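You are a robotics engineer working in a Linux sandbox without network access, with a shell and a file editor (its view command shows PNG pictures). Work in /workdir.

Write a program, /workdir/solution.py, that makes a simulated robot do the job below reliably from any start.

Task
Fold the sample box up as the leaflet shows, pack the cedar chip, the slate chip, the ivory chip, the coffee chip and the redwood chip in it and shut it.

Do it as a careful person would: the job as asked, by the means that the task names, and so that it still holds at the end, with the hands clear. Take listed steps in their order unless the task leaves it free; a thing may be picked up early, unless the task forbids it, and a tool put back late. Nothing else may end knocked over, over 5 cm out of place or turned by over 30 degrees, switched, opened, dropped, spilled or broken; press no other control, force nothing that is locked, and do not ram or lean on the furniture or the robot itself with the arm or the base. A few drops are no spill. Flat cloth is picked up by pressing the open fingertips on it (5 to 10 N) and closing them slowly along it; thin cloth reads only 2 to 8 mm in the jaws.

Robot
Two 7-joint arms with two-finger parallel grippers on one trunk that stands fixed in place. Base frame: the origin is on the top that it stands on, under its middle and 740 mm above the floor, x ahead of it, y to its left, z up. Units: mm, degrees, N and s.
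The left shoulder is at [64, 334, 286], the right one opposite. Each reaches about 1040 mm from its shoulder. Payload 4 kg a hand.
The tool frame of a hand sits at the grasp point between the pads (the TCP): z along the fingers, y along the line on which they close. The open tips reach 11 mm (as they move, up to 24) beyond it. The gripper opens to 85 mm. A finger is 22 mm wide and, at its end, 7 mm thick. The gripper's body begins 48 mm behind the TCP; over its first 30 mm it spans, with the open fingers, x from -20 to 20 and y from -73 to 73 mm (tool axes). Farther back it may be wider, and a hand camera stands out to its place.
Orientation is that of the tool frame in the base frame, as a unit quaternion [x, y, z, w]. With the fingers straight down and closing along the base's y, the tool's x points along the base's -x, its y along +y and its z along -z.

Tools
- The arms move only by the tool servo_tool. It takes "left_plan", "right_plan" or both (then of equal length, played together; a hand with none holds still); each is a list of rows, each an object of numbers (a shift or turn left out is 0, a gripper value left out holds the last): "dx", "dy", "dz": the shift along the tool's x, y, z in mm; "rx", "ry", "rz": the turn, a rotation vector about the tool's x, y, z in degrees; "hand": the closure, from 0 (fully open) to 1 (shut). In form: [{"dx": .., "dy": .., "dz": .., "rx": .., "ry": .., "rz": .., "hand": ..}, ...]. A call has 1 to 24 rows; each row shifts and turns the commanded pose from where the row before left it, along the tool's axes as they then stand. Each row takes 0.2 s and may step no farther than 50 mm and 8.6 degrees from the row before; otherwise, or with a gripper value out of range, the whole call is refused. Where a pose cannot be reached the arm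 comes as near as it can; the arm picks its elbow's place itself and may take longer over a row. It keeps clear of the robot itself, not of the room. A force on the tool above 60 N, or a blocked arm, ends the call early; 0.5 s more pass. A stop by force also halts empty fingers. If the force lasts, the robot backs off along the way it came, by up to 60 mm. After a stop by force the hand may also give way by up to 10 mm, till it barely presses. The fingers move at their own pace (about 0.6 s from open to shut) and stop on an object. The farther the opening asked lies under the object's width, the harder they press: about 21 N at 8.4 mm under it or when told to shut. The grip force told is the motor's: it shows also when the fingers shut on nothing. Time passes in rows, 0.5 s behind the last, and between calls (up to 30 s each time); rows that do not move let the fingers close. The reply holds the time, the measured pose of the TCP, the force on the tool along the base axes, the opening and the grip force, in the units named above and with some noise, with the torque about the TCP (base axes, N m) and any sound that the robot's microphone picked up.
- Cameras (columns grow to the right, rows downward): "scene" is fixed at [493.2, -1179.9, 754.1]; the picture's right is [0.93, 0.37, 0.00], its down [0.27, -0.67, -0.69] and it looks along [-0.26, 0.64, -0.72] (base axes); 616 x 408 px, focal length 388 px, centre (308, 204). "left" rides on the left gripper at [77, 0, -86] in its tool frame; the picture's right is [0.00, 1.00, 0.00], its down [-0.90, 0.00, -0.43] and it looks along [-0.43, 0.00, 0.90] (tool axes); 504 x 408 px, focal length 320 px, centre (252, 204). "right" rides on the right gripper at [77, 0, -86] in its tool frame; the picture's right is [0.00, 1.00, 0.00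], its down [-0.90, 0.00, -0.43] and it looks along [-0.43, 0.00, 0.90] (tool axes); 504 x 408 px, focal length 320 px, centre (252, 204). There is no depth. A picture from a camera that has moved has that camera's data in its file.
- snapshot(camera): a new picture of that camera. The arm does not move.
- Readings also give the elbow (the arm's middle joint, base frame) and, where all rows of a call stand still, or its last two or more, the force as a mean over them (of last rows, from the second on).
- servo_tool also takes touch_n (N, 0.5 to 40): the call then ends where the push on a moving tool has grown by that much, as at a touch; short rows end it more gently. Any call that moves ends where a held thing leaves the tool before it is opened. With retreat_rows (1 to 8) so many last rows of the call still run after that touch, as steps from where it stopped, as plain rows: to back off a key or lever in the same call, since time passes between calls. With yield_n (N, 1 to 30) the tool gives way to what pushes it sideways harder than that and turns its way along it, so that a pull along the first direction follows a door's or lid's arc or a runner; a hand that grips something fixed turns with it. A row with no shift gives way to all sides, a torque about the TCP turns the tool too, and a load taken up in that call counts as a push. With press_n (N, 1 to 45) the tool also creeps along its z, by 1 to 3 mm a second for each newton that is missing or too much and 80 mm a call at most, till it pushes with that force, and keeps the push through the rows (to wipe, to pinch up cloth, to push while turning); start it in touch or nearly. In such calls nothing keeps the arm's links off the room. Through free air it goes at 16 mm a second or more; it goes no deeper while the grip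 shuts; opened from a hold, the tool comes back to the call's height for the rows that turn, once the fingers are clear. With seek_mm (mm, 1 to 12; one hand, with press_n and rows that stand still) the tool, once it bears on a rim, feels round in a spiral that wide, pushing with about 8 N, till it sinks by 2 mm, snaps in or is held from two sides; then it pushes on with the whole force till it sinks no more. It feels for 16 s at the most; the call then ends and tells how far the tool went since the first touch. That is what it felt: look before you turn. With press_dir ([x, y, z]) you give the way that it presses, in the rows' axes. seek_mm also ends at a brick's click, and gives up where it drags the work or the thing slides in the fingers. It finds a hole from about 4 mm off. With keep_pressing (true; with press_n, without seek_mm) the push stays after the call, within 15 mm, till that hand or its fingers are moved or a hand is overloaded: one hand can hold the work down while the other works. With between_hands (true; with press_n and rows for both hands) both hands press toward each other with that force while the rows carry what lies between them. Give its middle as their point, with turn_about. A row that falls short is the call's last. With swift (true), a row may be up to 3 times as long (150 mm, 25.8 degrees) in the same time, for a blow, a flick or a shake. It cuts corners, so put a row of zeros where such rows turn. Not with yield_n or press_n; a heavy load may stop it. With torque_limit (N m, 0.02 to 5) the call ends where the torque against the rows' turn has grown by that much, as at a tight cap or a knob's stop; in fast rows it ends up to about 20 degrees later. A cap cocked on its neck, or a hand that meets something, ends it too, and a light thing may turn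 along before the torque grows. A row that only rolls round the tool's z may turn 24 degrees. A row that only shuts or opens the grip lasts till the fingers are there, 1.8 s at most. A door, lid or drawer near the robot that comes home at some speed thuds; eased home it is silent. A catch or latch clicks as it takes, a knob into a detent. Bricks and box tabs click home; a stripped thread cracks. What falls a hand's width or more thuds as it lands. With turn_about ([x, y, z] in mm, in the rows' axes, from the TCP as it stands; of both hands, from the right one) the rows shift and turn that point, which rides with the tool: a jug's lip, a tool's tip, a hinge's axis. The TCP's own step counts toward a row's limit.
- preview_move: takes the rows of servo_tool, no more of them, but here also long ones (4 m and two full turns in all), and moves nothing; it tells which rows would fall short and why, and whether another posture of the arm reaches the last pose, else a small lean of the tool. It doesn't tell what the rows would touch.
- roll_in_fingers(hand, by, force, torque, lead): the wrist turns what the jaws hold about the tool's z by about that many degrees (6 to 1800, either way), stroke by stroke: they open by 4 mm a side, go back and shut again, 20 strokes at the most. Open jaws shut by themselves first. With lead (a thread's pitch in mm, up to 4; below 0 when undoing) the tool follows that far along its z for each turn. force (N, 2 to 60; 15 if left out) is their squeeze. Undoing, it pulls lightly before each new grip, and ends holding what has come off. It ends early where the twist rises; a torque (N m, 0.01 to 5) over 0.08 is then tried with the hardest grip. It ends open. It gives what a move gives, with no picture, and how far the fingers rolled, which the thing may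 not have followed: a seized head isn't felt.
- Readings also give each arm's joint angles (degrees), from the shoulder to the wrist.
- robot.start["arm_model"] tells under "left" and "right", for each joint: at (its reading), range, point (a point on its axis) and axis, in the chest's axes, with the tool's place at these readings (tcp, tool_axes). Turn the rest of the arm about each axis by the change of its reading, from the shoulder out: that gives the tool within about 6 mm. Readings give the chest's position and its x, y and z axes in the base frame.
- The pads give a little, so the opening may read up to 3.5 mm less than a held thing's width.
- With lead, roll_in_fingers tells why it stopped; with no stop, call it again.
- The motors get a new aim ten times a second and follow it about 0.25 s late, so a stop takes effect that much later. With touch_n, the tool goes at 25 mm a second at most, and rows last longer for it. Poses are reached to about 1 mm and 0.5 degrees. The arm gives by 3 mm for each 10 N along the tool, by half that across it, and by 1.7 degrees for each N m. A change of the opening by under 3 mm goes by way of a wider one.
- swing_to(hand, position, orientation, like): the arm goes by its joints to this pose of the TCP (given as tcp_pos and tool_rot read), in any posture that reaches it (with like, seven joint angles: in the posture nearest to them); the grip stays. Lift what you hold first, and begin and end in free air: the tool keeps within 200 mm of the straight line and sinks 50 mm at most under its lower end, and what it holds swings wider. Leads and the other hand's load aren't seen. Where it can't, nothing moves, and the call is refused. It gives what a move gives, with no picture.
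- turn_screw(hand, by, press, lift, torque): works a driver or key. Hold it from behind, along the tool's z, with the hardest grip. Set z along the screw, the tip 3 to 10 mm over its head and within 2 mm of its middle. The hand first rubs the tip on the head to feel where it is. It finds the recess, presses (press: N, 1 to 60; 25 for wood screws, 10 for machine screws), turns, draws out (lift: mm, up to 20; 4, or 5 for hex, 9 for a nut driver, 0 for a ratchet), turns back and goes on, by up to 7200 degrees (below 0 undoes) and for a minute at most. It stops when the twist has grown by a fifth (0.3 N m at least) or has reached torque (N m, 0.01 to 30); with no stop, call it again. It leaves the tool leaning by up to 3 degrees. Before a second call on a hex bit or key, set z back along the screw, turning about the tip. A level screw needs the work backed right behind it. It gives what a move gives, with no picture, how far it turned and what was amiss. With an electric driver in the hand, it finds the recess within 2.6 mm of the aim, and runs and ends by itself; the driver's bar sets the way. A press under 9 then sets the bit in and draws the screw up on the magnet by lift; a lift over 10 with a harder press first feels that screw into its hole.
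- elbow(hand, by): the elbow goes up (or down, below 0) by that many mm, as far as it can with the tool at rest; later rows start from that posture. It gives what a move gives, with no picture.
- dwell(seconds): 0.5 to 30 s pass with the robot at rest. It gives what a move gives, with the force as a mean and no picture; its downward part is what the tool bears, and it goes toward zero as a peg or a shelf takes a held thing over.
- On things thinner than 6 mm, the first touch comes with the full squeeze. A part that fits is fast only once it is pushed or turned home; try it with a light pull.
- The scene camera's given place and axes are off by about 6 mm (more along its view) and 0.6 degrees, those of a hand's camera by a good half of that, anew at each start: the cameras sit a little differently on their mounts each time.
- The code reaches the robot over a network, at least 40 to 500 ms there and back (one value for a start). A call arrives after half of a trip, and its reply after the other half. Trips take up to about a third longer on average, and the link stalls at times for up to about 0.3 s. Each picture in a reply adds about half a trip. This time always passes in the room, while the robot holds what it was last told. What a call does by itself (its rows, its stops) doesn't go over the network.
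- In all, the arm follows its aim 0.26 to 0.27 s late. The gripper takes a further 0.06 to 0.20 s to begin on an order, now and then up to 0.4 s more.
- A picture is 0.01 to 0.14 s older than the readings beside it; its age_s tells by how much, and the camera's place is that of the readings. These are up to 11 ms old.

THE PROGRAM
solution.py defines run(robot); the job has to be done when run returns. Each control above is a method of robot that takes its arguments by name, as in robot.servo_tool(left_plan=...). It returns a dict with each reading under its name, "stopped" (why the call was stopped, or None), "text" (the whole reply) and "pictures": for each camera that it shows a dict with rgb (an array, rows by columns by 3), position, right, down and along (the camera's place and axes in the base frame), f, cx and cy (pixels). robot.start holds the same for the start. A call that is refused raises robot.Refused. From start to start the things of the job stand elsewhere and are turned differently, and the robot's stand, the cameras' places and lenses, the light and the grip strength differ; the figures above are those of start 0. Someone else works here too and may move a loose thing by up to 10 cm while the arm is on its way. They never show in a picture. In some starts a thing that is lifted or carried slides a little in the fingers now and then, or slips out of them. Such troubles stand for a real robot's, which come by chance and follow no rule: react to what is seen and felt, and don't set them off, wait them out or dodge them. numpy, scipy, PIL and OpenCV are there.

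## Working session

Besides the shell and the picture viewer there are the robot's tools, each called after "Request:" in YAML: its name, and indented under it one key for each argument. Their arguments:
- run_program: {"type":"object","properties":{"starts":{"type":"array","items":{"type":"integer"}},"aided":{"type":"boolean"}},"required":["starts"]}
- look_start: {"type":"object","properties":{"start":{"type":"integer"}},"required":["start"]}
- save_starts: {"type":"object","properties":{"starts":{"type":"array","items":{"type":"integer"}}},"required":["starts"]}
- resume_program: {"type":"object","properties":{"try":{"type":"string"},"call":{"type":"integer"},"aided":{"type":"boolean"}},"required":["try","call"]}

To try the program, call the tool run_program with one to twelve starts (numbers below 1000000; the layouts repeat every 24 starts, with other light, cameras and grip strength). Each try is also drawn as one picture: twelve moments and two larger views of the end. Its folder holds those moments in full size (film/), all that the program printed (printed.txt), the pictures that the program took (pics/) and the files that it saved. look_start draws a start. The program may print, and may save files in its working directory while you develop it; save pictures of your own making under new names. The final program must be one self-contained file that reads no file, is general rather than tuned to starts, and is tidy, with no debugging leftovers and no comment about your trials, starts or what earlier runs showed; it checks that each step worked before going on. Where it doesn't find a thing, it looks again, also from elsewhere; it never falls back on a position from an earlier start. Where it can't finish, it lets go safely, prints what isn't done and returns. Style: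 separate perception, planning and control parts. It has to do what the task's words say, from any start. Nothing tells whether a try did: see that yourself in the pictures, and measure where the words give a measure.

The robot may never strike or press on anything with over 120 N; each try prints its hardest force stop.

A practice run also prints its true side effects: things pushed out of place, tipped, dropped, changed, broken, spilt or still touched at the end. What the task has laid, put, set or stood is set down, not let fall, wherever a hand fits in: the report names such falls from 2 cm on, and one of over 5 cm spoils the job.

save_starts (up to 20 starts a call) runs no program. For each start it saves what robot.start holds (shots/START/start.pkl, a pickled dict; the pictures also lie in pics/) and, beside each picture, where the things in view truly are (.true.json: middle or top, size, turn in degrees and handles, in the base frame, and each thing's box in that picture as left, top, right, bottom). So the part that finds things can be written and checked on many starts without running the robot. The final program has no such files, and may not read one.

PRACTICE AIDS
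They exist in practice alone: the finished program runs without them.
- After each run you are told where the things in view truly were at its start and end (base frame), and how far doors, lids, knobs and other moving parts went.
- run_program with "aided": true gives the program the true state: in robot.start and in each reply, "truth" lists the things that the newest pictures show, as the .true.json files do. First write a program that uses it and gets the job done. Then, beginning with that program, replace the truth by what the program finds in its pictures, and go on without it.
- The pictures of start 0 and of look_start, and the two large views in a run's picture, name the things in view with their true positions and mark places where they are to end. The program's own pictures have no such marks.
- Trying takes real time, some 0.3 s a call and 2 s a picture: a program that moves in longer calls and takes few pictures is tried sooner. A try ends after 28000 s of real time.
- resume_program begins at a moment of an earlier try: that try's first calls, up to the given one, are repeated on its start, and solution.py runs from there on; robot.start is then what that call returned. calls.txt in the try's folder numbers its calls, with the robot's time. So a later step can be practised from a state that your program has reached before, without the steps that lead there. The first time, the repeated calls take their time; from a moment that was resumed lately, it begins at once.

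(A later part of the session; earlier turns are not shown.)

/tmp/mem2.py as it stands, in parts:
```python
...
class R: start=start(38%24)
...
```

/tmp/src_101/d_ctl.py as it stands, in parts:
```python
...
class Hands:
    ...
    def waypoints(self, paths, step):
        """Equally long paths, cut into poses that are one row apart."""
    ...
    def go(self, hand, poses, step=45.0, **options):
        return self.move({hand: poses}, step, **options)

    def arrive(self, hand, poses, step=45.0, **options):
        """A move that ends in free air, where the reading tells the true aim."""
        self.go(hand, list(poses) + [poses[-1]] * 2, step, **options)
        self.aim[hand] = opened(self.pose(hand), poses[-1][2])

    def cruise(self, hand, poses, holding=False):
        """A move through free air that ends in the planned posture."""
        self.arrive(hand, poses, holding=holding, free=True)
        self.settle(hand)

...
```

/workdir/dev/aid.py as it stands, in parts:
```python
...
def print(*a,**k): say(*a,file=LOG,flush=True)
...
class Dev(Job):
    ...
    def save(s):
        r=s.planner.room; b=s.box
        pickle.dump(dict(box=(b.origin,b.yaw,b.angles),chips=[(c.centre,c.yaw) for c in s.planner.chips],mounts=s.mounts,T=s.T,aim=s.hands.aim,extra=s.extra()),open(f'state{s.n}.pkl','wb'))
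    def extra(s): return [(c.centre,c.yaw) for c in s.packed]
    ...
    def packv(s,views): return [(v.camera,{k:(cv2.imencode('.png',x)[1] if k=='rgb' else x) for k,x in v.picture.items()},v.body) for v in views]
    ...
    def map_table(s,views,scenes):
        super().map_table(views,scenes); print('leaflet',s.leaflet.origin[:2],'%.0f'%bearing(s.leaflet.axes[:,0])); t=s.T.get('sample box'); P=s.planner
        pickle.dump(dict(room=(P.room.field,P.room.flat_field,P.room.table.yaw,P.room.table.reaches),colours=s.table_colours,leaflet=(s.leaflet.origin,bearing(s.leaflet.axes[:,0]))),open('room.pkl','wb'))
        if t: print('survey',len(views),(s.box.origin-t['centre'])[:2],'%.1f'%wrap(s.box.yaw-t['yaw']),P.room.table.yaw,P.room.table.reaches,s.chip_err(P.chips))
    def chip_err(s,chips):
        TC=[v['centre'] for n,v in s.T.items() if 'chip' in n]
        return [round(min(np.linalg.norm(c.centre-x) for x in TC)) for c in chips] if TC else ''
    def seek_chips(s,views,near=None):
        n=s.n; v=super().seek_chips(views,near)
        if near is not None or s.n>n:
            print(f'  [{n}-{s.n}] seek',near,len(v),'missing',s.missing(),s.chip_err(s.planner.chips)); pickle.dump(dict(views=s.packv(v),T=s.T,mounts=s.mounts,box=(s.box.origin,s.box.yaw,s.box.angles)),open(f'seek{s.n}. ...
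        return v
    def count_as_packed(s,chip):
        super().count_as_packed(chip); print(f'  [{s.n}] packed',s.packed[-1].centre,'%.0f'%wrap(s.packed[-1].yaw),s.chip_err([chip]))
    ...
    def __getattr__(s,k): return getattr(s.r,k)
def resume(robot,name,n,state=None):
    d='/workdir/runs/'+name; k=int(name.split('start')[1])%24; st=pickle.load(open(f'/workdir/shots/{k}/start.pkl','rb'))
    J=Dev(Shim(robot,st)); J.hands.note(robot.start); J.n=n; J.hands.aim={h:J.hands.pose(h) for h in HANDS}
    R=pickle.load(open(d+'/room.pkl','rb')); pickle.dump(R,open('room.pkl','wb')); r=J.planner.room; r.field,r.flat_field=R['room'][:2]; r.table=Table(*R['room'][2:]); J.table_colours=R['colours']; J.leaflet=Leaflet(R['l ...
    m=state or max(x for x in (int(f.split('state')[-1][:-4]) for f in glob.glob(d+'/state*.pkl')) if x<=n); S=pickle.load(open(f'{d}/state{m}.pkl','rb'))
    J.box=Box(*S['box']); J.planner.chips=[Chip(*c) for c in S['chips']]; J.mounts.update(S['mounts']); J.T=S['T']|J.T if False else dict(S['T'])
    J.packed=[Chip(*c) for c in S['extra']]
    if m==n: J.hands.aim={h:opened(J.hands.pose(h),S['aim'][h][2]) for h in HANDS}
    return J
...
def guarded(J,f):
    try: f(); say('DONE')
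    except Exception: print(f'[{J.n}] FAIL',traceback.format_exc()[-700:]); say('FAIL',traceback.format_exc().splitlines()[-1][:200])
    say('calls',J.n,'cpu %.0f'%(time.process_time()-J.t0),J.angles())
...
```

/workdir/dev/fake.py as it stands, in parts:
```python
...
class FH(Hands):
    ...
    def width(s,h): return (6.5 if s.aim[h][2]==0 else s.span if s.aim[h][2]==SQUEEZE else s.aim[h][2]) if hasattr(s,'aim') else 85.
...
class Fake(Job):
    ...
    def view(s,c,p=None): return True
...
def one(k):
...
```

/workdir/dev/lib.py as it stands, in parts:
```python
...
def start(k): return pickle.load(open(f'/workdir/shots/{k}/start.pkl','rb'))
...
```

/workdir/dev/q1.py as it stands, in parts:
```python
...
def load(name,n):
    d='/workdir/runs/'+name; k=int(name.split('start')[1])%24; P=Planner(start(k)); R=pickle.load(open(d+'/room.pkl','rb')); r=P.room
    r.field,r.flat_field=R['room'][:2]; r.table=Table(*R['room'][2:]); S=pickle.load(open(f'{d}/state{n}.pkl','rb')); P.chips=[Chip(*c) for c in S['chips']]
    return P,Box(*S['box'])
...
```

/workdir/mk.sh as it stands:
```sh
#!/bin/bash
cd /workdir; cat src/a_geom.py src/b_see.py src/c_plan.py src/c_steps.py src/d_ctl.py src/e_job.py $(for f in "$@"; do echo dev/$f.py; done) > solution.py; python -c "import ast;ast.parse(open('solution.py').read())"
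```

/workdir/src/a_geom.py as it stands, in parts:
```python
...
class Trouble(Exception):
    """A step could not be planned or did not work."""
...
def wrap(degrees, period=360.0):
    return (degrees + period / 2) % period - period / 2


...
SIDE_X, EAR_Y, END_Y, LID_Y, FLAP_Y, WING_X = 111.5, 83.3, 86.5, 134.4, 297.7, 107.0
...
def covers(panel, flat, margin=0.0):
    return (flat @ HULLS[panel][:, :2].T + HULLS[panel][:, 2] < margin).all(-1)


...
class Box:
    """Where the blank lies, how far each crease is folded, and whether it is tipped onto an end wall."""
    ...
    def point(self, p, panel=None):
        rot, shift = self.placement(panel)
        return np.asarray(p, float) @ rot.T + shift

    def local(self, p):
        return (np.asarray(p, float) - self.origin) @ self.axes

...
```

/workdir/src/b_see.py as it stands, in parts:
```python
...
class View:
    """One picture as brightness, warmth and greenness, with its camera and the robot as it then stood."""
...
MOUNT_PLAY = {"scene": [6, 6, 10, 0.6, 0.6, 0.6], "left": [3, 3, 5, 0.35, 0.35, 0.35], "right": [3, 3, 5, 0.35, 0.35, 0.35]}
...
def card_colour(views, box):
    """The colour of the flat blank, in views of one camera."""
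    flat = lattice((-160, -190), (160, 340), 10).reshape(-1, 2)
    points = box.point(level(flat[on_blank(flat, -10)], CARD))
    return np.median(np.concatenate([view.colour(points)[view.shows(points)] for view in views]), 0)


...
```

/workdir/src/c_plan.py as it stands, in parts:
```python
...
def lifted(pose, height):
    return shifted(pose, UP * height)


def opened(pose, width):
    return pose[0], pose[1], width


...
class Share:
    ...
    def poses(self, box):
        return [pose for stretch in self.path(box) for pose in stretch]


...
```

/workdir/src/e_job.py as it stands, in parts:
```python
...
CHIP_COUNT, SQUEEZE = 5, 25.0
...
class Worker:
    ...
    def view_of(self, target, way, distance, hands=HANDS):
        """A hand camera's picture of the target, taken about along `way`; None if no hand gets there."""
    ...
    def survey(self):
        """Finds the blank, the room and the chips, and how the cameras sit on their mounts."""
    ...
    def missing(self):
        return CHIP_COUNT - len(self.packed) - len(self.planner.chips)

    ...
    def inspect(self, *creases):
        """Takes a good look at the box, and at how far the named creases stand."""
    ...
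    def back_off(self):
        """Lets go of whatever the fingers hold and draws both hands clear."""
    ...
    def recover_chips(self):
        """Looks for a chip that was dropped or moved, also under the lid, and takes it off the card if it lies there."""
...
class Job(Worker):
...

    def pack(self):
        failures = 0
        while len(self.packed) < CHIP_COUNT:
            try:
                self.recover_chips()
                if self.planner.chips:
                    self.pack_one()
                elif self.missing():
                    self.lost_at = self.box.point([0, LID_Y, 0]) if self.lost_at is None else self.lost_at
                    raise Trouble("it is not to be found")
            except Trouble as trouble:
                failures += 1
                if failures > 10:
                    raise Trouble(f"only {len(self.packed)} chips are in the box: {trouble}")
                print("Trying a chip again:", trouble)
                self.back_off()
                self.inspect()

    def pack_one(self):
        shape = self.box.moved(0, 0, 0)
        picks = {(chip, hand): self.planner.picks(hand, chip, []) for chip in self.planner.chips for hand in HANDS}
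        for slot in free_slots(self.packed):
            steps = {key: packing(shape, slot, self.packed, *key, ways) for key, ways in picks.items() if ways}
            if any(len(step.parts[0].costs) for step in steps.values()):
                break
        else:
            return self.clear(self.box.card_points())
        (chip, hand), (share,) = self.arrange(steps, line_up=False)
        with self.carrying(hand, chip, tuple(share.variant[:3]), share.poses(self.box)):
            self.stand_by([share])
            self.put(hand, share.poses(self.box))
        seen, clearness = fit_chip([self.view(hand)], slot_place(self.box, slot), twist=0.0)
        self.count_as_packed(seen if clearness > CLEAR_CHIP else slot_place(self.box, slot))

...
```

```bash
cd /workdir && sed -n 300,408p src/c_steps.py; cat /tmp/mem2.py; cat dev/fake.py; cat dev/lib.py dev/pp.py
```

```text
def slot_place(box, slot):
    return Chip(box.point(slot), box.yaw)


def packing(shape, slot, packed, chip, hand, picks):
    """The hand sets a chip down in a slot, in the grip with which it picked the chip up."""
    def path(box, *variant):
        over, near, down = (chip_pose(slot_place(box, slot), variant[:3], variant[3], height, 8)
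                            for height in (120 - slot[2], 25, 5))
        return [over], [near, down]

    variants = [(*grip, turned) for grip in picks for turned in (0, 180)]
    gaps = block_gap(hand_spheres(*stack([path(shape, *variant)[1][1] for variant in variants])), HAND_RADII,
                     [neighbour.block for neighbour in packed])
    work = Part(shape, path, variants, lambda *variant: picks[variant[:3]][0], [(shape, NET)], allowed=gaps >= 3)
    work.errand = np.array([hand_spheres(*stack([chip_pose(chip, grip, picks[grip][1], height) for height in (14, HOVER)]))
                            for grip in map(tuple, work.variants[:, :3])])
    return Step([work], footing=list(itertools.product((-85, 85), (-60, 60))), hands=[hand])


def lid_edge_angle(box):
    edge = box.local(box.point([0, FLAP_Y, 0], "lid"))
    return np.degrees(np.arctan2(edge[2], edge[1] - END_Y))


def creasing_lid(shape):
    """One finger raises the lid and bends it forward while the other hand stands as a stop before the box."""
    def path(box, pitch, flip, lean):
        x, y = box.axes[:, 0], box.axes[:, 1]
        rot, start = turn(x, -lean) @ turn(y, pitch) @ tool_frame(-UP, flip * y), lid_edge_angle(box)

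        def pose(out, height):
            return fingers(box.point([0, END_Y + out + 7, height + 11 * abs(sind(pitch))]), rot)

        def behind(a, back=0):
            return pose(212 * cosd(a) + 5 + back, 212 * sind(a) - np.interp(a, [24, 90], [35, 25]))

        over = [pose(out, height + WALL) for out, height in (on_outside(90 + a, 140) for a in (10, 20, 30, 40))]
        return ([lifted(behind(start, 12), 80)], [behind(start, 12)] + [behind(a) for a in np.linspace(start, 90, 5)] + over,
                [over[0], behind(75), behind(55), lifted(behind(50, 12), 70)])

    def stop(box, pitch, lean, flip):
        x, y = box.axes[:, 0], box.axes[:, 1]
        there = fingers(box.point([0, -END_Y - 10.5, 18]), turn(x, lean) @ turn(y, pitch) @ tool_frame(-UP, flip * y))
        return [shifted(there, 80 * UP - 8 * y)], [shifted(there, -8 * y), there]

    states = [shape.folded({"back wall": a, "lid": b}) for a, b in ((55, 0), (90, 0), (90, 40))]
    work = Part(shape, path, itertools.product(range(-30, 31, 10), FLIPS, (0, 10)),
                lambda pitch, flip, lean: 0.5 * abs(pitch) + 0.3 * lean)
    helper = Part(shape, stop, itertools.product(range(-50, 51, 10), (10, 20, 30), FLIPS),
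                  lambda pitch, lean, flip: 0.2 * abs(pitch), [(states[-1], NET)])
    return Step([work, helper], states, list(itertools.product((-85, 85), (-70, 55))))


def tucking(shape):
    """Each hand takes a corner of the lid between its open fingers, so that the wing is held in as the lid comes down."""
    askew, width = 25, 55.0

    def path(box, sign, pitch, flip):
        y, outward = box.axes[:, 1], sign * box.axes[:, 0]

        def on(a, out=0.0, radius=128.0, off=0.0):
            normal, radial = y * cosd(a) + UP * sind(a), UP * cosd(a) - y * sind(a)
            closing = outward * cosd(askew) - normal * sind(askew)
            rot = turn(closing * sign, pitch) @ tool_frame(-UP + closing * closing[2], flip * closing)
            inner = (box.point([0, END_Y, WALL + CARD / 2]) + radial * radius
                     + normal * (CARD / 2 + 11 * abs(rot[:, 0] @ normal) + off)
                     + outward * (WING_X - 6 - width * cosd(askew) + 11 * abs(rot[:, 0] @ outward) + out))
            return fingers(inner + closing * width / 2, rot, width)

        def behind(a, back=0):
            return shifted(on(0, 35, 163.5), y * (210 * cosd(a) + back) + UP * (210 * sind(a) - 240))

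        start = min(lid_edge_angle(box), 90)
        rise = [behind(start, 16)] + [behind(a) for a in np.linspace(start, 90, 3)] + [on(14, 35), on(28, 35)]
        down = [on(28, 18)] + [on(a) for a in (28, 38, 48, 58, 68)]
        return [lifted(rise[0], 80)], rise, down, [on(68, 16), on(68, 16, off=12), lifted(on(68, 16, off=12), 90)]

    parts = [Part(shape, path, itertools.product([sign], range(-30, 31, 10), FLIPS),
                  lambda sign, pitch, flip: 0.3 * abs(pitch), keys=12) for sign in FLIPS]
    states = [shape.folded({"back wall": 90, "lid": a}) for a in (10, 45, 66)]
    return Step(parts, states[:2], list(itertools.product((-85, 85), (-70, 55))), then=closing_lid(states[2]))


def closing_lid(shape):
    """The open fingers straddle the lid's edge, so that the flap is held in as it enters; then they press the lid home."""
    askew, width = 10, 55.0

    def path(box, along, pitch, flip):
        closing = box.axes[:, 1] * cosd(askew) + UP * sind(askew)
        rot = turn(closing, pitch) @ tool_frame(-UP + closing * closing[2], flip * closing)

        def on_lid(a, y):
            return box.point([along, y, WALL + CARD + (END_Y - y) * cosd(a) / sind(a) + 11 * abs(sind(pitch))])

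        def astride(a, front):
            return fingers(on_lid(a, front + width * cosd(askew)) - closing * width / 2, rot, width)

        start = min(box.angles["lid"], 74) - 3
        entering = [astride(start, -90), astride(max(start, 68), -77), *(astride(a, -71) for a in (72, 76, 81))]
        leaving = [lifted(astride(81, -78), 3), lifted(astride(81, -78), 60)]
        above = fingers(on_lid(60, -28), rot)
        home = [fingers(on_lid(76, -30), rot), fingers(on_lid(86, -32), rot), fingers(on_lid(91, -37), rot)]
        return [lifted(entering[0], 80)], entering, leaving + [above] * 3, home, [lifted(home[-1], 15), lifted(home[-1], 150)]

    return Step([Part(shape, path, itertools.product((-30, 0, 30), range(-30, 31, 10), FLIPS),
                      lambda along, pitch, flip: 0.3 * abs(pitch) + 0.1 * abs(along))], footing=[(0, -60)])
import resource,os; os.environ['OPENBLAS_NUM_THREADS']='1'
exec(open('/workdir/dev/lib.py').read())
for _f in ('d_ctl','e_job'): exec(compile(open(f'/workdir/src/{_f}.py').read(),_f,'exec'))
def rss(t): print(t,resource.getrusage(0).ru_maxrss//1024,'%.0f'%time.process_time(),flush=True)
class R: start=start(38%24)
rss('import'); J=Job(R); rss('init')
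S=pickle.load(open('runs/099_start38/survey.pkl','rb')); views=load_views(S['views'],J.mounts); rss('views %d'%len(views))
J.view_of=lambda *a:None
tb,_=J.overlook(views[-1:]); rss('overlook'); J.planner.room=Room(J.planner.feet,J.leaflet,tb); rss('room')
print(J.calibrated(views,0)); rss('calib'); J.map_table(views,views[-1:]); rss('map'); print(len(J.planner.chips))
search_box(J.box,views[-2:]); rss('search'); chips_on_card(views[:4],J.box); rss('card')
import os; os.environ['OPENBLAS_NUM_THREADS']='1'
exec(open('/workdir/dev/lib.py').read())
for _f in ('d_ctl','e_job'): exec(compile(open(f'/workdir/src/{_f}.py').read(),_f,'exec'))
ROOMS=pickle.load(open('/workdir/dev/rooms.pkl','rb'))
fit_chip=lambda v,c,**k:(c,1.)
class FR:
    def __init__(s,k): s.start=start(k)
class FH(Hands):
    w=None
    def settle(s,h): pass
    def body(s,h): return s.arms[h].spheres(*s.aim[h])
    def move(s,paths,step=45,holding=False,**o):
        for h,p in paths.items(): s.aim[h]=p[-1]
    def pose(s,h): return s.aim[h] if hasattr(s,'aim') else super().pose(h)
    def width(s,h): return (6.5 if s.aim[h][2]==0 else s.span if s.aim[h][2]==SQUEEZE else s.aim[h][2]) if hasattr(s,'aim') else 85.
    def holds(s,h): return s.aim[h][2]==SQUEEZE
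    def dwell(s,t): pass
    def force(s,h): return np.zeros(3)
    def resync(s,h): pass
class Fake(Job):
    def __init__(s,k):
        r=FR(k); super().__init__(r); s.hands=FH(r,s.planner); s.k=k; s.t=time.time(); s.log=[]; s.legs=0; s.hist=[]; s.aside=0; s.costs=[]
    def view(s,c,p=None): return True
    def locate(s,views,creases=()): return True
    def do(s):
        for f in s.stages().values(): f()
    def lift_edge(s,*a): pass
    def rock_shut(s,*a): s.hands.clicks=2
    def pick(s,h,p,span): s.hands.span=span; super().pick(h,p,span)
    def set_aside(s,c,b):
        old=list(s.planner.chips); super().set_aside(c,b); s.log.append('   aside '+str([c.centre[:2] for c in s.planner.chips if c not in old])); s.aside+=sum(c not in old for c in s.planner.chips)
    def survey(s):
        R=ROOMS[s.k]; s.box=Box(*R['box']); g=lattice((-140,-140,0),(140,140,140),10).reshape(-1,3)
        s.planner.room=Room(s.planner.feet,Leaflet(*R['leaf']),Table(*R['table']),g[np.linalg.norm(g/[120,120,130],axis=1)<1]+[*R['shirt'],0]); s.planner.chips=[Chip(*c) for c in R['chips']]
        while len(s.planner.chips)<5: s.planner.chips.append(Chip((50,-190,10),0))
    def slide(s,grip,places):
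        s.legs+=1; s.hist.append(s.box); s.log.append(f'   {grip.hand[0]}{(grip.part.panel or "drag")[0]}>{places[-1].round().astype(int)}'); super().slide(grip,places)
    def arrange(s,steps,**k):
        key,shares=super().arrange(steps,**k); c=s.planner.assign(steps[key],s.box)[0]
        s.costs.append((round(c),''.join(w[0] for w in key.split()) if isinstance(key,str) else 'chip')); s.log.append(f'{key if isinstance(key,str) else "chip"} {c:.0f} {[(x.hand[0],x.variant.astype(int).tolist()) for x in shares]} t={time.time()-s.t:.0f}'); return key,shares
def one(k):
    import io,contextlib,traceback
    J=Fake(k); out=io.StringIO(); res='ok'
    with contextlib.redirect_stdout(out):
        import signal; signal.signal(signal.SIGALRM,lambda *a:1/0); signal.alarm(200)
        try: J.do()
        except Trouble as e: res='FAIL '+str(e)
        except Exception: res=" | ".join(traceback.format_exc().splitlines()[-3:])
    cv2.imwrite(f'/tmp/fake{k}.png',plan_map(J.planner,J.box,k,J.hist))
    open(f'/tmp/fake{k}.txt','w').write('\n'.join(J.log)+'\n'+out.getvalue())
    print(k,res,'legs',J.legs,'aside',J.aside,'worst',sorted(J.costs)[-3:],'t %.0f'%(time.time()-J.t),'notes',len(out.getvalue().splitlines()),flush=True)
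if __name__=='__main__':
    from multiprocessing import Pool
    ks=[int(a) for a in sys.argv[1:]] or range(24)
    Pool(2).map(one,ks,1)
import pickle,json,sys,time,os,glob
for _f in ('a_geom','b_see','c_plan','c_steps'): exec(compile(open(f'/workdir/src/{_f}.py').read(),_f,'exec'))
np.set_printoptions(precision=1,suppress=True,linewidth=200)
def start(k): return pickle.load(open(f'/workdir/shots/{k}/start.pkl','rb'))
def truth(k):
    T={}
    for c in ('scene','left','right'):
        t=json.load(open(f'/workdir/shots/{k}/pics/000_{c}.true.json')); t=t if isinstance(t,list) else t['things']
        T|={o['name']:o for o in t}
    return T
def draw(view,box=None,scale=2,rgb=None):
    im=np.exp(np.dstack([view.colours[...,0]-view.colours[...,2]/2-view.colours[...,1]/2,view.colours[...,0],view.colours[...,0]-view.colours[...,2]/2+view.colours[...,1]/2]))-6
    im=cv2.resize(np.clip(im,0,255).astype(np.uint8),None,fx=scale,fy=scale,interpolation=cv2.INTER_CUBIC)
    if box is not None:
        e=Edges(box,view)
        for uv,o,ev in zip(e.uv,e.outer,e.evidence()): cv2.circle(im,tuple(((uv*scale-.5)*8).astype(int)),9,((0,255,0) if o else (255,255,0)) if ev>0 else (0,0,255) if o else (255,0,255),-1,cv2.LINE_AA,3)
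    return im
def load_views(packed,mounts):
    return [View(c,p|{'rgb':cv2.imdecode(p['rgb'],1)},b,mounts) for c,p,b in packed]
def sheet(ims,cols,path='pics/a.png',w=None):
    h=max(i.shape[0] for i in ims); W=max(i.shape[1] for i in ims)
    ims=[np.pad(i,((0,h-i.shape[0]),(0,W-i.shape[1]),(0,0))) for i in ims]; ims+=[ims[0]*0]*(-len(ims)%cols)
    im=np.vstack([np.hstack(ims[i:i+cols]) for i in range(0,len(ims),cols)])
    if w: im=cv2.resize(im,None,fx=w/im.shape[1],fy=w/im.shape[1],interpolation=cv2.INTER_AREA)
    cv2.imwrite(path,im)
def plan_map(P,box,title='',boxes=(),sc=3.):
    flip=box.origin[1]>0; im=np.zeros((int(1500/sc),int(1100/sc),3),np.uint8); x0=-150 if flip else -350; y0=1150 if flip else 420
    px=lambda p:(int((p[0]-x0)/sc),int((y0-p[1])/sc))
    g=lattice((x0,y0-1500,10),(x0+1100,y0,10),sc)[:,::-1,0]; d=P.room.gap(g).T[:im.shape[0],:im.shape[1]]; im[d<0]=(0,90,0)
    tb=P.room.table; cv2.polylines(im,[np.array([px(np.linalg.solve(tb.normals[[i,(i+1)%4]],tb.reaches[[i,(i+1)%4]])) for i in range(4)])],True,(0,0,255),1)
    for b,c in [(x,(120,70,40)) for x in boxes]+[(box,(60,150,230))]:
        for n in NET: cv2.polylines(im,[np.array([px(p) for p in b.point(level(NET[n][3]),n)])],True,c,1)
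    for c in P.chips: cv2.polylines(im,[np.array([px(c.centre+c.axes@(CHIP/2*[a,b,0])) for a,b in ((1,1),(1,-1),(-1,-1),(-1,1))])],True,(255,255,255),1)
    cv2.putText(im,str(title),(5,20),0,.6,(0,255,255),2); return im
import cv2,numpy as np,sys,glob
ims=[]
for a in sys.argv[1:]:
    r,ns=a.split(':')
    for n in ns.split(','):
        f=glob.glob(f'/workdir/runs/{r.replace("_","_start")}/pics/{int(n):03d}_*.png')[0]; im=cv2.imread(f); im=im[:,56:560].copy() if 'scene' in f else im
        ims.append(cv2.putText(im,f'{r}:{n}',(5,20),0,.7,(0,255,255),2))
c=4 if len(ims)>9 else 3; ims+=[ims[0]*0]*(-len(ims)%c)
im=np.vstack([np.hstack(ims[i:i+c]) for i in range(0,len(ims),c)])
if c==4: im=cv2.resize(im,None,fx=.8,fy=.8,interpolation=cv2.INTER_AREA)
cv2.imwrite('/workdir/pics/a.png',im)
```

```bash
cd /workdir && python - <<'E'
s=open('dev/aid.py').read()
a=s.index("    def seek_chips(s,views,near=None):"); b=s.index("    def count_as_packed")
s=s[:a]+'''    def view_of(s,*a):
        v=super().view_of(*a)
        if v and s.log_views is not None: s.log_views.append(v)
        return v
    log_views=None
    def seek_chips(s,near):
        n=s.n; s.log_views=[]; known=[(c.centre,c.yaw) for c in s.planner.chips]; super().seek_chips(near); v=s.log_views; s.log_views=None
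        print(f'  [{n}-{s.n}] seek',near,len(v),'missing',s.missing(),s.chip_err(s.planner.chips),[c.centre for c in s.planner.chips][len(known):])
        pickle.dump(dict(views=s.packv(v),T=s.T,mounts=s.mounts,box=(s.box.origin,s.box.yaw,s.box.angles),packed=s.extra(),known=known,cards=s.card_colours,tables=s.table_colours),open(f'seek{s.n}.pkl','wb'))
'''+s[b:]
s=s.replace("colours=s.table_colours,leaflet","colours=s.table_colours,cards=s.card_colours,leaflet")
s=s.replace("J.table_colours=R['colours'];","J.table_colours=R['colours']; J.card_colours=R.get('cards') or old_cards(d);")
s=s.replace("def resume(robot,name,n,state=None):",'''def old_cards(d):
    S=pickle.load(open(d+'/survey.pkl','rb')); m={c:np.zeros(6) for c in MOUNT_PLAY}
    V=[View(c,p|{'rgb':cv2.imdecode(p['rgb'],1)},b,m) for c,p,b in S['views']]
    return {c:card_colour([v for v in V if v.camera==c] or V,Box(*S['box'])) for c in MOUNT_PLAY}
def resume(robot,name,n,state=None):''')
open('dev/aid.py','w').write(s)
E
sed -i 's/; chips_on_card(views\[:4\],J.box); rss(.card.)/; print(chips_on_card(views[:3],[J.card_colours[v.camera] for v in views[:3]],J.box,[])); rss("card")/' /tmp/mem2.py; timeout 300 python /tmp/mem2.py; sed -n 85,111p src/c_steps.py; sed -n 275,300p src/c_steps.py; nproc
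```

```text
import 90 0
init 176 1
views 13 176 1
overlook 176 5
room 268 6
True
calib 268 6
map 281 18
5
search 281 19
[]
card 281 19


def best_slide(planner, box, steps, bound):
    """The least cost under `bound` of sliding the box and doing one of the steps, and the slide's legs or None."""
    shape, legs = box.moved(0, 0, 0), None
    grips = [gripping(shape, side) for side in SIDES if box.angles[side] > 60]
    for stride in (40.0, 20.0, 10.0) if grips else (20.0, 10.0):
        moves = Moves(planner, box, grips or [dragging(shape)], bool(grips), stride)
        bound, place = moves.best_place(steps, bound)
        if place is not None:
            legs = moves.legs(place)
        if bound <= BEARABLE:
            break
    return bound, legs


def uncovering(planner, box, spot):
    """The legs of a slide that takes the box away from a spot and bares the table under the lid, pushing nothing there."""
    hidden = [Chip(box.point([x, y, CHIP[2] / 2]), box.yaw) for x in (-75, 0, 75) for y in (200, 270)]
    with planner.only(planner.chips + hidden):
        moves = Moves(planner, box, [gripping(box.moved(0, 0, 0), side) for side in SIDES], True, 40.0)
        origin, axes = moves.frames(moves.places)
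        spine = origin + np.array([0, 120, 240])[:, None] * axes[:, None, :, 1]
        apart = [np.linalg.norm((spine - point)[..., :2], axis=-1).min(1) for point in (spot, box.point([0, 220, 0]))]
        return moves.legs(np.argmin(moves.costs - 0.3 * np.minimum(apart, 260).sum(0)))


    return Step([work, holding(shape, itertools.product(range(-50, 51, 25), (165, 195, 225)), [rocked])], [rocked],
                together=lambda work, hold: 0.05 * abs(hold[0] - work[0]))


def chip_pose(chip, grip, turned, height, gap=CHIP_GAP):
    """The pose with the fingertips beside a chip, open by `gap` more than it, and `height` over its underside when shut."""
    pitch, offset, lengthwise = grip
    closing, up, span = chip.axes @ heading(turned + 90 * lengthwise), chip.axes[:, 2], CHIP[int(lengthwise)]
    tip = chip.centre + np.cross(up, closing) * offset + up * (height - CHIP[2] / 2 + 11 * abs(sind(pitch)))
    return opened(fingers(tip, turn(closing, pitch) @ tool_frame(-up, closing), span), min(span + gap, OPEN))


def chip_path(chip, grip, turned):
    return [chip_pose(chip, grip, turned, height) for height in (HOVER, 25, 5)]


def free_slots(packed):
    """Places in the box's frame for the next chip: first beside those that are packed, then on top of one."""
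    lower = [chip for chip in packed if chip.centre[2] < CHIP[2]]
    upper = [chip.block for chip in packed if chip not in lower]
    outline = level(rim(CHIP_OUTLINE, 8.0, 0.0)[0])
    places = [np.array([*slot, CARD + CHIP[2] / 2]) for slot in SLOTS]
    places = [place for place in places if block_gap(place + outline, 0.0, [chip.block for chip in lower]) > 4.5]
    tops = [np.clip(chip.centre + UP * CHIP[2], [-53, -30, 0], [53, 42, WALL]) for chip in lower[::-1]]
    return places + [top for top in tops if block_gap(top + outline, 0.0, upper) > 4.5]

2
```

```bash
cd /workdir && for k in 1020 1022 1029; do echo == $k; ls runs/101_start$k | head -20; cat runs/101_start$k/printed.txt | tail -20; done; grep -l "left the tool\|left the fingers" runs/09[5-9]*/log.txt runs/10*/printed.txt 2>/dev/null
```

```text
== 1020
calls.txt
film
film.png
pics
printed.txt
solution.py
Trying a chip again: the move of the right hand ended early: stopped in row 3 (right hand): the held thing left the tool; the commanded pose is now the measured one
Trying a chip again: the move of the left hand ended early: stopped in row 24 (left hand): the held thing left the tool; the commanded pose is now the measured one
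A chip stays where it fell: a finger came down on something beside the chip
Not done: packing the chips, shutting the box (Trouble('only 4 chips are in the box')).
== 1022
calls.txt
film
film.png
pics
printed.txt
solution.py
Looking from elsewhere: the right hand cannot get out of the way
Looking from elsewhere: the right hand cannot get out of the way
Looking from elsewhere: the right hand cannot get out of the way
Trying a chip again: the move of the right hand ended early: stopped in row 5 (right hand): the held thing left the tool; the commanded pose is now the measured one
A chip stays where it fell: the chip is not to be seen where it was
A chip stays where it fell: the chip is not to be seen where it was
A chip stays where it fell: the chip is not to be seen where it was
Not done: packing the chips, shutting the box (Trouble('only 4 chips are in the box')).
== 1029
calls.txt
film
film.png
pics
printed.txt
solution.py
Trying a chip again: the chip is not to be seen where it was
Trying a chip again: the chip did not get down to its place
A chip stays where it fell: the chip is not to be seen where it was
A chip stays where it fell: the chip is not to be seen where it was
A chip stays where it fell: the chip is not to be seen where it was
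Not done: packing the chips, shutting the box (Trouble('only 4 chips are in the box')).
runs/095_start26/log.txt
runs/095_start28/log.txt
runs/095_start30/log.txt
runs/095_start31/log.txt
runs/095_start34/log.txt
runs/095_start43/log.txt
runs/095_start46/log.txt
runs/099_start102/log.txt
runs/099_start127/log.txt
runs/099_start140/log.txt
runs/099_start33/log.txt
runs/099_start35/log.txt
runs/099_start36/log.txt
runs/099_start38/log.txt
runs/099_start40/log.txt
runs/099_start41/log.txt
runs/101_start1020/printed.txt
runs/101_start1022/printed.txt
```

```bash
cd /workdir && python - <<'E'
s=open('src/e_job.py').read()
a=s.index("    def pack(self):"); b=s.index("    def pack_one(self):")
s=s[:a]+'''    def pack(self):
        for _ in range(CHIP_COUNT + 12):
            try:
                self.recover_chips()
                if self.planner.chips:
                    self.pack_one()
                elif self.missing():
                    self.lost_at = self.box.point([0, LID_Y, 0]) if self.lost_at is None else self.lost_at
                    raise Trouble("it is not to be found")
            except Trouble as trouble:
                print("Trying a chip again:", trouble)
                self.back_off()
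                self.inspect()
            if len(self.packed) == CHIP_COUNT:
                return
        raise Trouble(f"only {len(self.packed)} chips are in the box")

'''+s[b:]
open('src/e_job.py','w').write(s)
E
for k in 1020 1022 1029; do cat runs/101_start$k/pics/000_scene.json | head -c 600; echo; done; cat shots/3/pics/000_scene.json | head -c 600; grep -n "chip" runs/099_start41/log.txt | head; python - <<'E'
import pickle
S=pickle.load(open('/workdir/runs/099_start41/state518.pkl','rb'))
for n,t in S['T'].items():
    if 'chip' in n: print(t)
E
```

```text
{"position": [611.0, -1242.2, 1120.6], "right": [0.9169, 0.3992, 0.0], "down": [0.3105, -0.7131, -0.6285], "along": [-0.2509, 0.5763, -0.7778], "f": 560.5, "cx": 308.0, "cy": 204.0, "age_s": 0.09}
{"position": [1647.1, -260.7, 872.2], "right": [0.1113, 0.9938, 0.0], "down": [0.5728, -0.0641, -0.8172], "along": [-0.8121, 0.0909, -0.5764], "f": 560.5, "cx": 308.0, "cy": 204.0, "age_s": 0.084}
{"position": [524.9, 442.1, 414.9], "right": [-0.945, 0.3271, 0.0], "down": [0.1159, 0.3348, -0.9351], "along": [-0.3059, -0.8837, -0.3543], "f": 560.5, "cx": 308.0, "cy": 204.0, "age_s": 0.111}
{"position": [789.8, 395.3, 953.5], "right": [-0.8302, 0.5574, 0.0], "down": [0.3716, 0.5536, -0.7453], "along": [-0.4154, -0.6188, -0.6667], "f": 560.5, "cx": 308.0, "cy": 204.0, "age_s": 0.073}78:Trying a chip again: the chip is not to be seen where it was
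{'name': 'cedar chip', 'centre': [132.0, 233.0, 10.0], 'size': [45.0, 70.0, 19.0], 'yaw': 179.0, 'tilt': 0, 'foot_top_z': [0.0, 19.0]}
{'name': 'slate chip', 'centre': [5.0, 139.0, 10.0], 'size': [45.0, 70.0, 19.0], 'yaw': 111.0, 'tilt': 0, 'foot_top_z': [0.0, 19.0]}
{'name': 'ivory chip', 'centre': [285.0, 213.0, 10.0], 'size': [45.0, 70.0, 19.0], 'yaw': -100.0, 'tilt': 0, 'foot_top_z': [0.0, 19.0]}
{'name': 'redwood chip', 'centre': [112.0, 614.0, 13.0], 'size': [45.0, 70.0, 19.0], 'yaw': -67.0, 'tilt': 0, 'foot_top_z': [3.0, 22.0]}
{'name': 'coffee chip', 'centre': [38.0, 642.0, 13.0], 'size': [45.0, 70.0, 19.0], 'yaw': 115.0, 'tilt': 0, 'foot_top_z': [3.0, 22.0]}
```

```bash
cd /workdir && sed -n 1,130p src/b_see.py
```

```text
# ======================================================================================
# Perception
# ======================================================================================

BRIGHT, WARM, GREEN = range(3)
CARD_TINT = np.array([-0.25, 1.0, 0.0])


def sampled(image, uv):
    """The image, interpolated at pixel positions of any shape."""
    flat = (uv.reshape(-1, 2) - 0.5).astype(np.float32)
    padded = np.resize(flat, (-(-max(len(flat), 1) // 256), 256, 2))
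    values = cv2.remap(image, padded, None, cv2.INTER_LINEAR, borderMode=cv2.BORDER_REPLICATE)
    return values.reshape(padded.shape[0] * 256, -1)[:len(flat)].reshape(uv.shape[:-1] + image.shape[2:])


class View:
    """One picture as brightness, warmth and greenness, with its camera and the robot as it then stood."""

    def __init__(self, camera, picture, robot_body, mounts):
        red, green, blue = np.log(cv2.GaussianBlur(picture["rgb"].astype(np.float32), (0, 0), 0.7) + 6).transpose(2, 0, 1)
        self.colours = np.dstack([green, red - blue, 2 * green - red - blue])
        self.camera, self.mounts, self.body = camera, mounts, robot_body
        self.focal, self.centre = picture["f"], np.array([picture["cx"], picture["cy"]])
        self.given = np.array(picture["position"]), unit([picture[k] for k in ("right", "down", "along")]).T
        self.free = self._free_of_robot()

    def place(self, mount=None):
        """Position and axes of the camera, corrected by how it sits on its mount."""
        mount = self.mounts[self.camera] if mount is None else mount
        position, axes = self.given
        return position + axes @ mount[:3], axes @ Rotation.from_rotvec(mount[3:], degrees=True).as_matrix()

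    def project(self, points, mount=None):
        position, axes = self.place(mount)
        seen = (points - position) @ axes
        depth = np.maximum(seen[..., 2], 1.0)
        return self.centre + self.focal * seen[..., :2] / depth[..., None], depth

    def rays(self, uv):
        """Directions through the pixels, scaled to a depth of one."""
        return level((uv - self.centre) / self.focal, 1.0) @ self.place()[1].T

    def _coarse_rays(self):
        height, width = self.colours.shape[:2]
        return self.rays(np.dstack(np.meshgrid(np.arange(2, width, 4.0), np.arange(2, height, 4.0))))

    def _free_of_robot(self):
        """For every fourth pixel, the depth up to which the robot hides nothing."""
        rays = self._coarse_rays()
        centres, radii = self.body[0] - self.place()[0], self.body[1]
        apart = np.linalg.norm(centres, axis=1) > radii + 5
        along = unit(rays) @ centres[apart].T
        hit = (along > 0) & (dot(centres, centres)[apart] - along ** 2 < (radii[apart] + 3) ** 2)
        return np.where(hit, along, np.inf).min(-1) / np.linalg.norm(rays, axis=-1)

    def past(self, box):
        """The same view, which does not show what lies behind the box either."""
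        view, (depths, _) = copy.copy(self), first_hits(box, self.place()[0], self._coarse_rays().reshape(-1, 3))
        view.free = np.minimum(self.free, depths.reshape(self.free.shape))
        return view

    def shows(self, points, border=4, robot=True):
        """Which points lie in the picture and are not behind the robot."""
        uv, depth = self.project(points)
        height, width = self.colours.shape[:2]
        inside = (depth > 30) & (uv > border).all(-1) & (uv < [width - border, height - border]).all(-1)
        cell = np.clip(uv // 4, 0, np.array(self.free.shape[::-1]) - 1).astype(int)
        return inside & (depth < self.free[cell[..., 1], cell[..., 0]] + 15) if robot else inside

    def colour(self, points):
        return sampled(self.colours, self.project(points)[0])


def search(views, fields, inner, outer, spots, clear, yaws=range(0, 360, 6), count=1):
    """The places and yaws at which a shape stands out best, with the share of its outline that shows.

    `inner` and `outer` are pairs of points astride the outline; a view's field falls by `clear` across it.
    """
    def best_of(spots, yaw):
        placed = level(spots)[:, None, None] + np.array([inner, outer]) @ turn(UP, yaw).T
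        steps, seen = 0.0, 0.0
        for view, field in zip(views, fields):
            fall = -np.diff(sampled(field, view.project(placed)[0]), axis=1)[:, 0]
            both = view.shows(placed).all(1) & ~np.isnan(fall)
            steps, seen = steps + np.where(both, np.clip(fall / clear, -1, 1), 0), seen + both
        scores = (steps / np.maximum(seen, 1)).mean(1)
        return scores.max(), *spots[scores.argmax()], yaw

    spots = spots[np.any([view.shows(level(spots), 0, robot=False) for view in views], 0)]
    rough, found = [best_of(spots, yaw) for yaw in yaws], []
    while rough and len(found) < count:
        _, x, y, yaw = max(rough)
        near = lattice((x - 28, y - 28), (x + 28, y + 28), 4).reshape(-1, 2)
        found.append(max(best_of(near, yaw + change) for change in range(-7, 8)))
        rough = [guess for guess in rough if abs(wrap(guess[3] - yaw)) > 20]
    return sorted(found, reverse=True)


# ---- the blank -----------------------------------------------------------------------

RIMS = {panel: rim(NET[panel][3], 8.0) for panel in NET}


def cardness(view):
    return cv2.GaussianBlur(view.colours[..., WARM] - 1.2 * np.maximum(view.colours[..., GREEN] - 0.15, 0), (0, 0), 1.5)


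def fit_blank(box, views):
    """The flat blank near a guess, and the share of its outline that shows; the cameras' mounts are fitted along."""
    views[0].mounts.update(dict.fromkeys(MOUNT_PLAY, np.zeros(6)))
    box = fit_box(box, views, cameras=tuple(MOUNT_PLAY), reaches=(30, 20, 12, 8, 5, 3, 2, 1.5))
    return box, agreement(box, views, 3.0)


def find_blank(views):
    """The flat blank, as the outline that is warmer inside than outside, and the share of it that shows."""
    points, normals = (np.concatenate(part) for part in zip(*(rim(NET[panel][3], 36.0) for panel in NET)))
    free = ~on_blank(points + normals * 14)
    inner, outer = (level(points[free] + normals[free] * offset, CARD) for offset in (-16, 16))
    guesses = search(views, [cardness(view) for view in views], inner, outer, disc((0, 0), 950, 28), 0.15, count=4)
    _, *place, yaw = max(guesses, key=lambda guess: fit_blank(Box(guess[1:3], guess[3]), views)[1] * min(guess[0], 0.6))
    return fit_blank(Box(place, yaw), views)


def first_hits(box, position, rays):
    """Depth and panel number of the first panel that each ray meets; no panel gives -1."""
    depths = []
```

```bash
cd /workdir && cat > dev/inj.py <<'E'

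REAL=[[611.0, -1242.2, 1120.6],[1647.1, -260.7, 872.2],[524.9, 442.1, 414.9]]
def chip_truth(J): return ' '.join(f"{n[:3]}{J.box.local(t['centre']).round().astype(int).tolist()}y{wrap(t['yaw']-J.box.yaw,180):.0f}t{t['tilt']:.0f}".replace(' ','') for n,t in J.T.items() if 'chip' in n)
def inject(J,plan,rng):
    H=J.hands; cruise=H.cruise; put=J.put; one=J.pack_one; J.inside=False
    def pack_one():
        J.inside=True
        try: one()
        finally: J.inside=False
    J.pack_one=pack_one
    def c(hand,poses,holding=False):
        k=len(J.packed); loc=J.box.local(poses[-1][0])
        if not(holding and J.inside and k in plan and covers('base',loc[:2])): return cruise(hand,poses,holding)
        kind=plan.pop(k); pts=[p[hand] for p in H.waypoints({hand:poses},10)]; L=np.array([J.box.local(p[0]) for p in pts])
        if kind=='over': cruise(hand,poses,holding)
        elif kind=='lid':
            cruise(hand,poses,holding); tgt=J.box.point([rng.uniform(-70,70),rng.uniform(150,280),0]); p=H.aim[hand]
            H.arrive(hand,[lifted(p,70),(np.array([*tgt[:2],p[0][2]+70]),p[1],p[2])])
        else:
            d=np.maximum(abs(L[:,0])-SIDE_X,abs(L[:,1])-END_Y)
            i=max(np.flatnonzero(d>rng.uniform(-35,25)),default=0) if kind=='wall' else int(rng.uniform(.1,.8)*len(pts))
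            H.arrive(hand,pts[:i+1:4]+[pts[i]],holding=True,free=True)
        at=J.box.local(H.aim[hand][0]); H.go(hand,[opened(H.aim[hand],min(H.width(hand)+14,85))]*3); H.go(hand,[opened(H.aim[hand],SQUEEZE)]*5)
        J.view(hand); J.view('scene'); print(f'  [{J.n}] DROP',kind,at,chip_truth(J)); raise Trouble('injected drop')
    H.cruise=c
    rec=J.recover_chips
    def r():
        lost=J.lost_at is not None
        if lost: J.save()
        rec()
        if lost: print(f'  [{J.n}] recovered: missing',J.missing(),'packed',len(J.packed),chip_truth(J))
    J.recover_chips=r
def run(robot):
    J=Dev(robot); pos=np.array(robot.start['pictures']['scene']['position']); rng=np.random.default_rng(int(abs(pos).sum()*10))
    real=min(np.linalg.norm(pos-p) for p in REAL)<1
    plan={} if real else dict(zip(rng.permutation(5)[:3].tolist(),rng.permutation(['over','lid',rng.choice(['wall','frac','wall'])]).tolist()))
    print('plan',plan); inject(J,plan,rng); guarded(J,J.do)
E
./mk.sh aid inj && (timeout 250 python dev/fake.py 3 7 2>&1 | head -5)
```

```text
3 ok legs 11 aside 0 worst [(35, 'iw'), (42, 'rs'), (53, 'ls')] t 37 notes 0
7 ok legs 10 aside 0 worst [(27, 'iw'), (29, 'rfe'), (40, 'ls')] t 41 notes 0
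```

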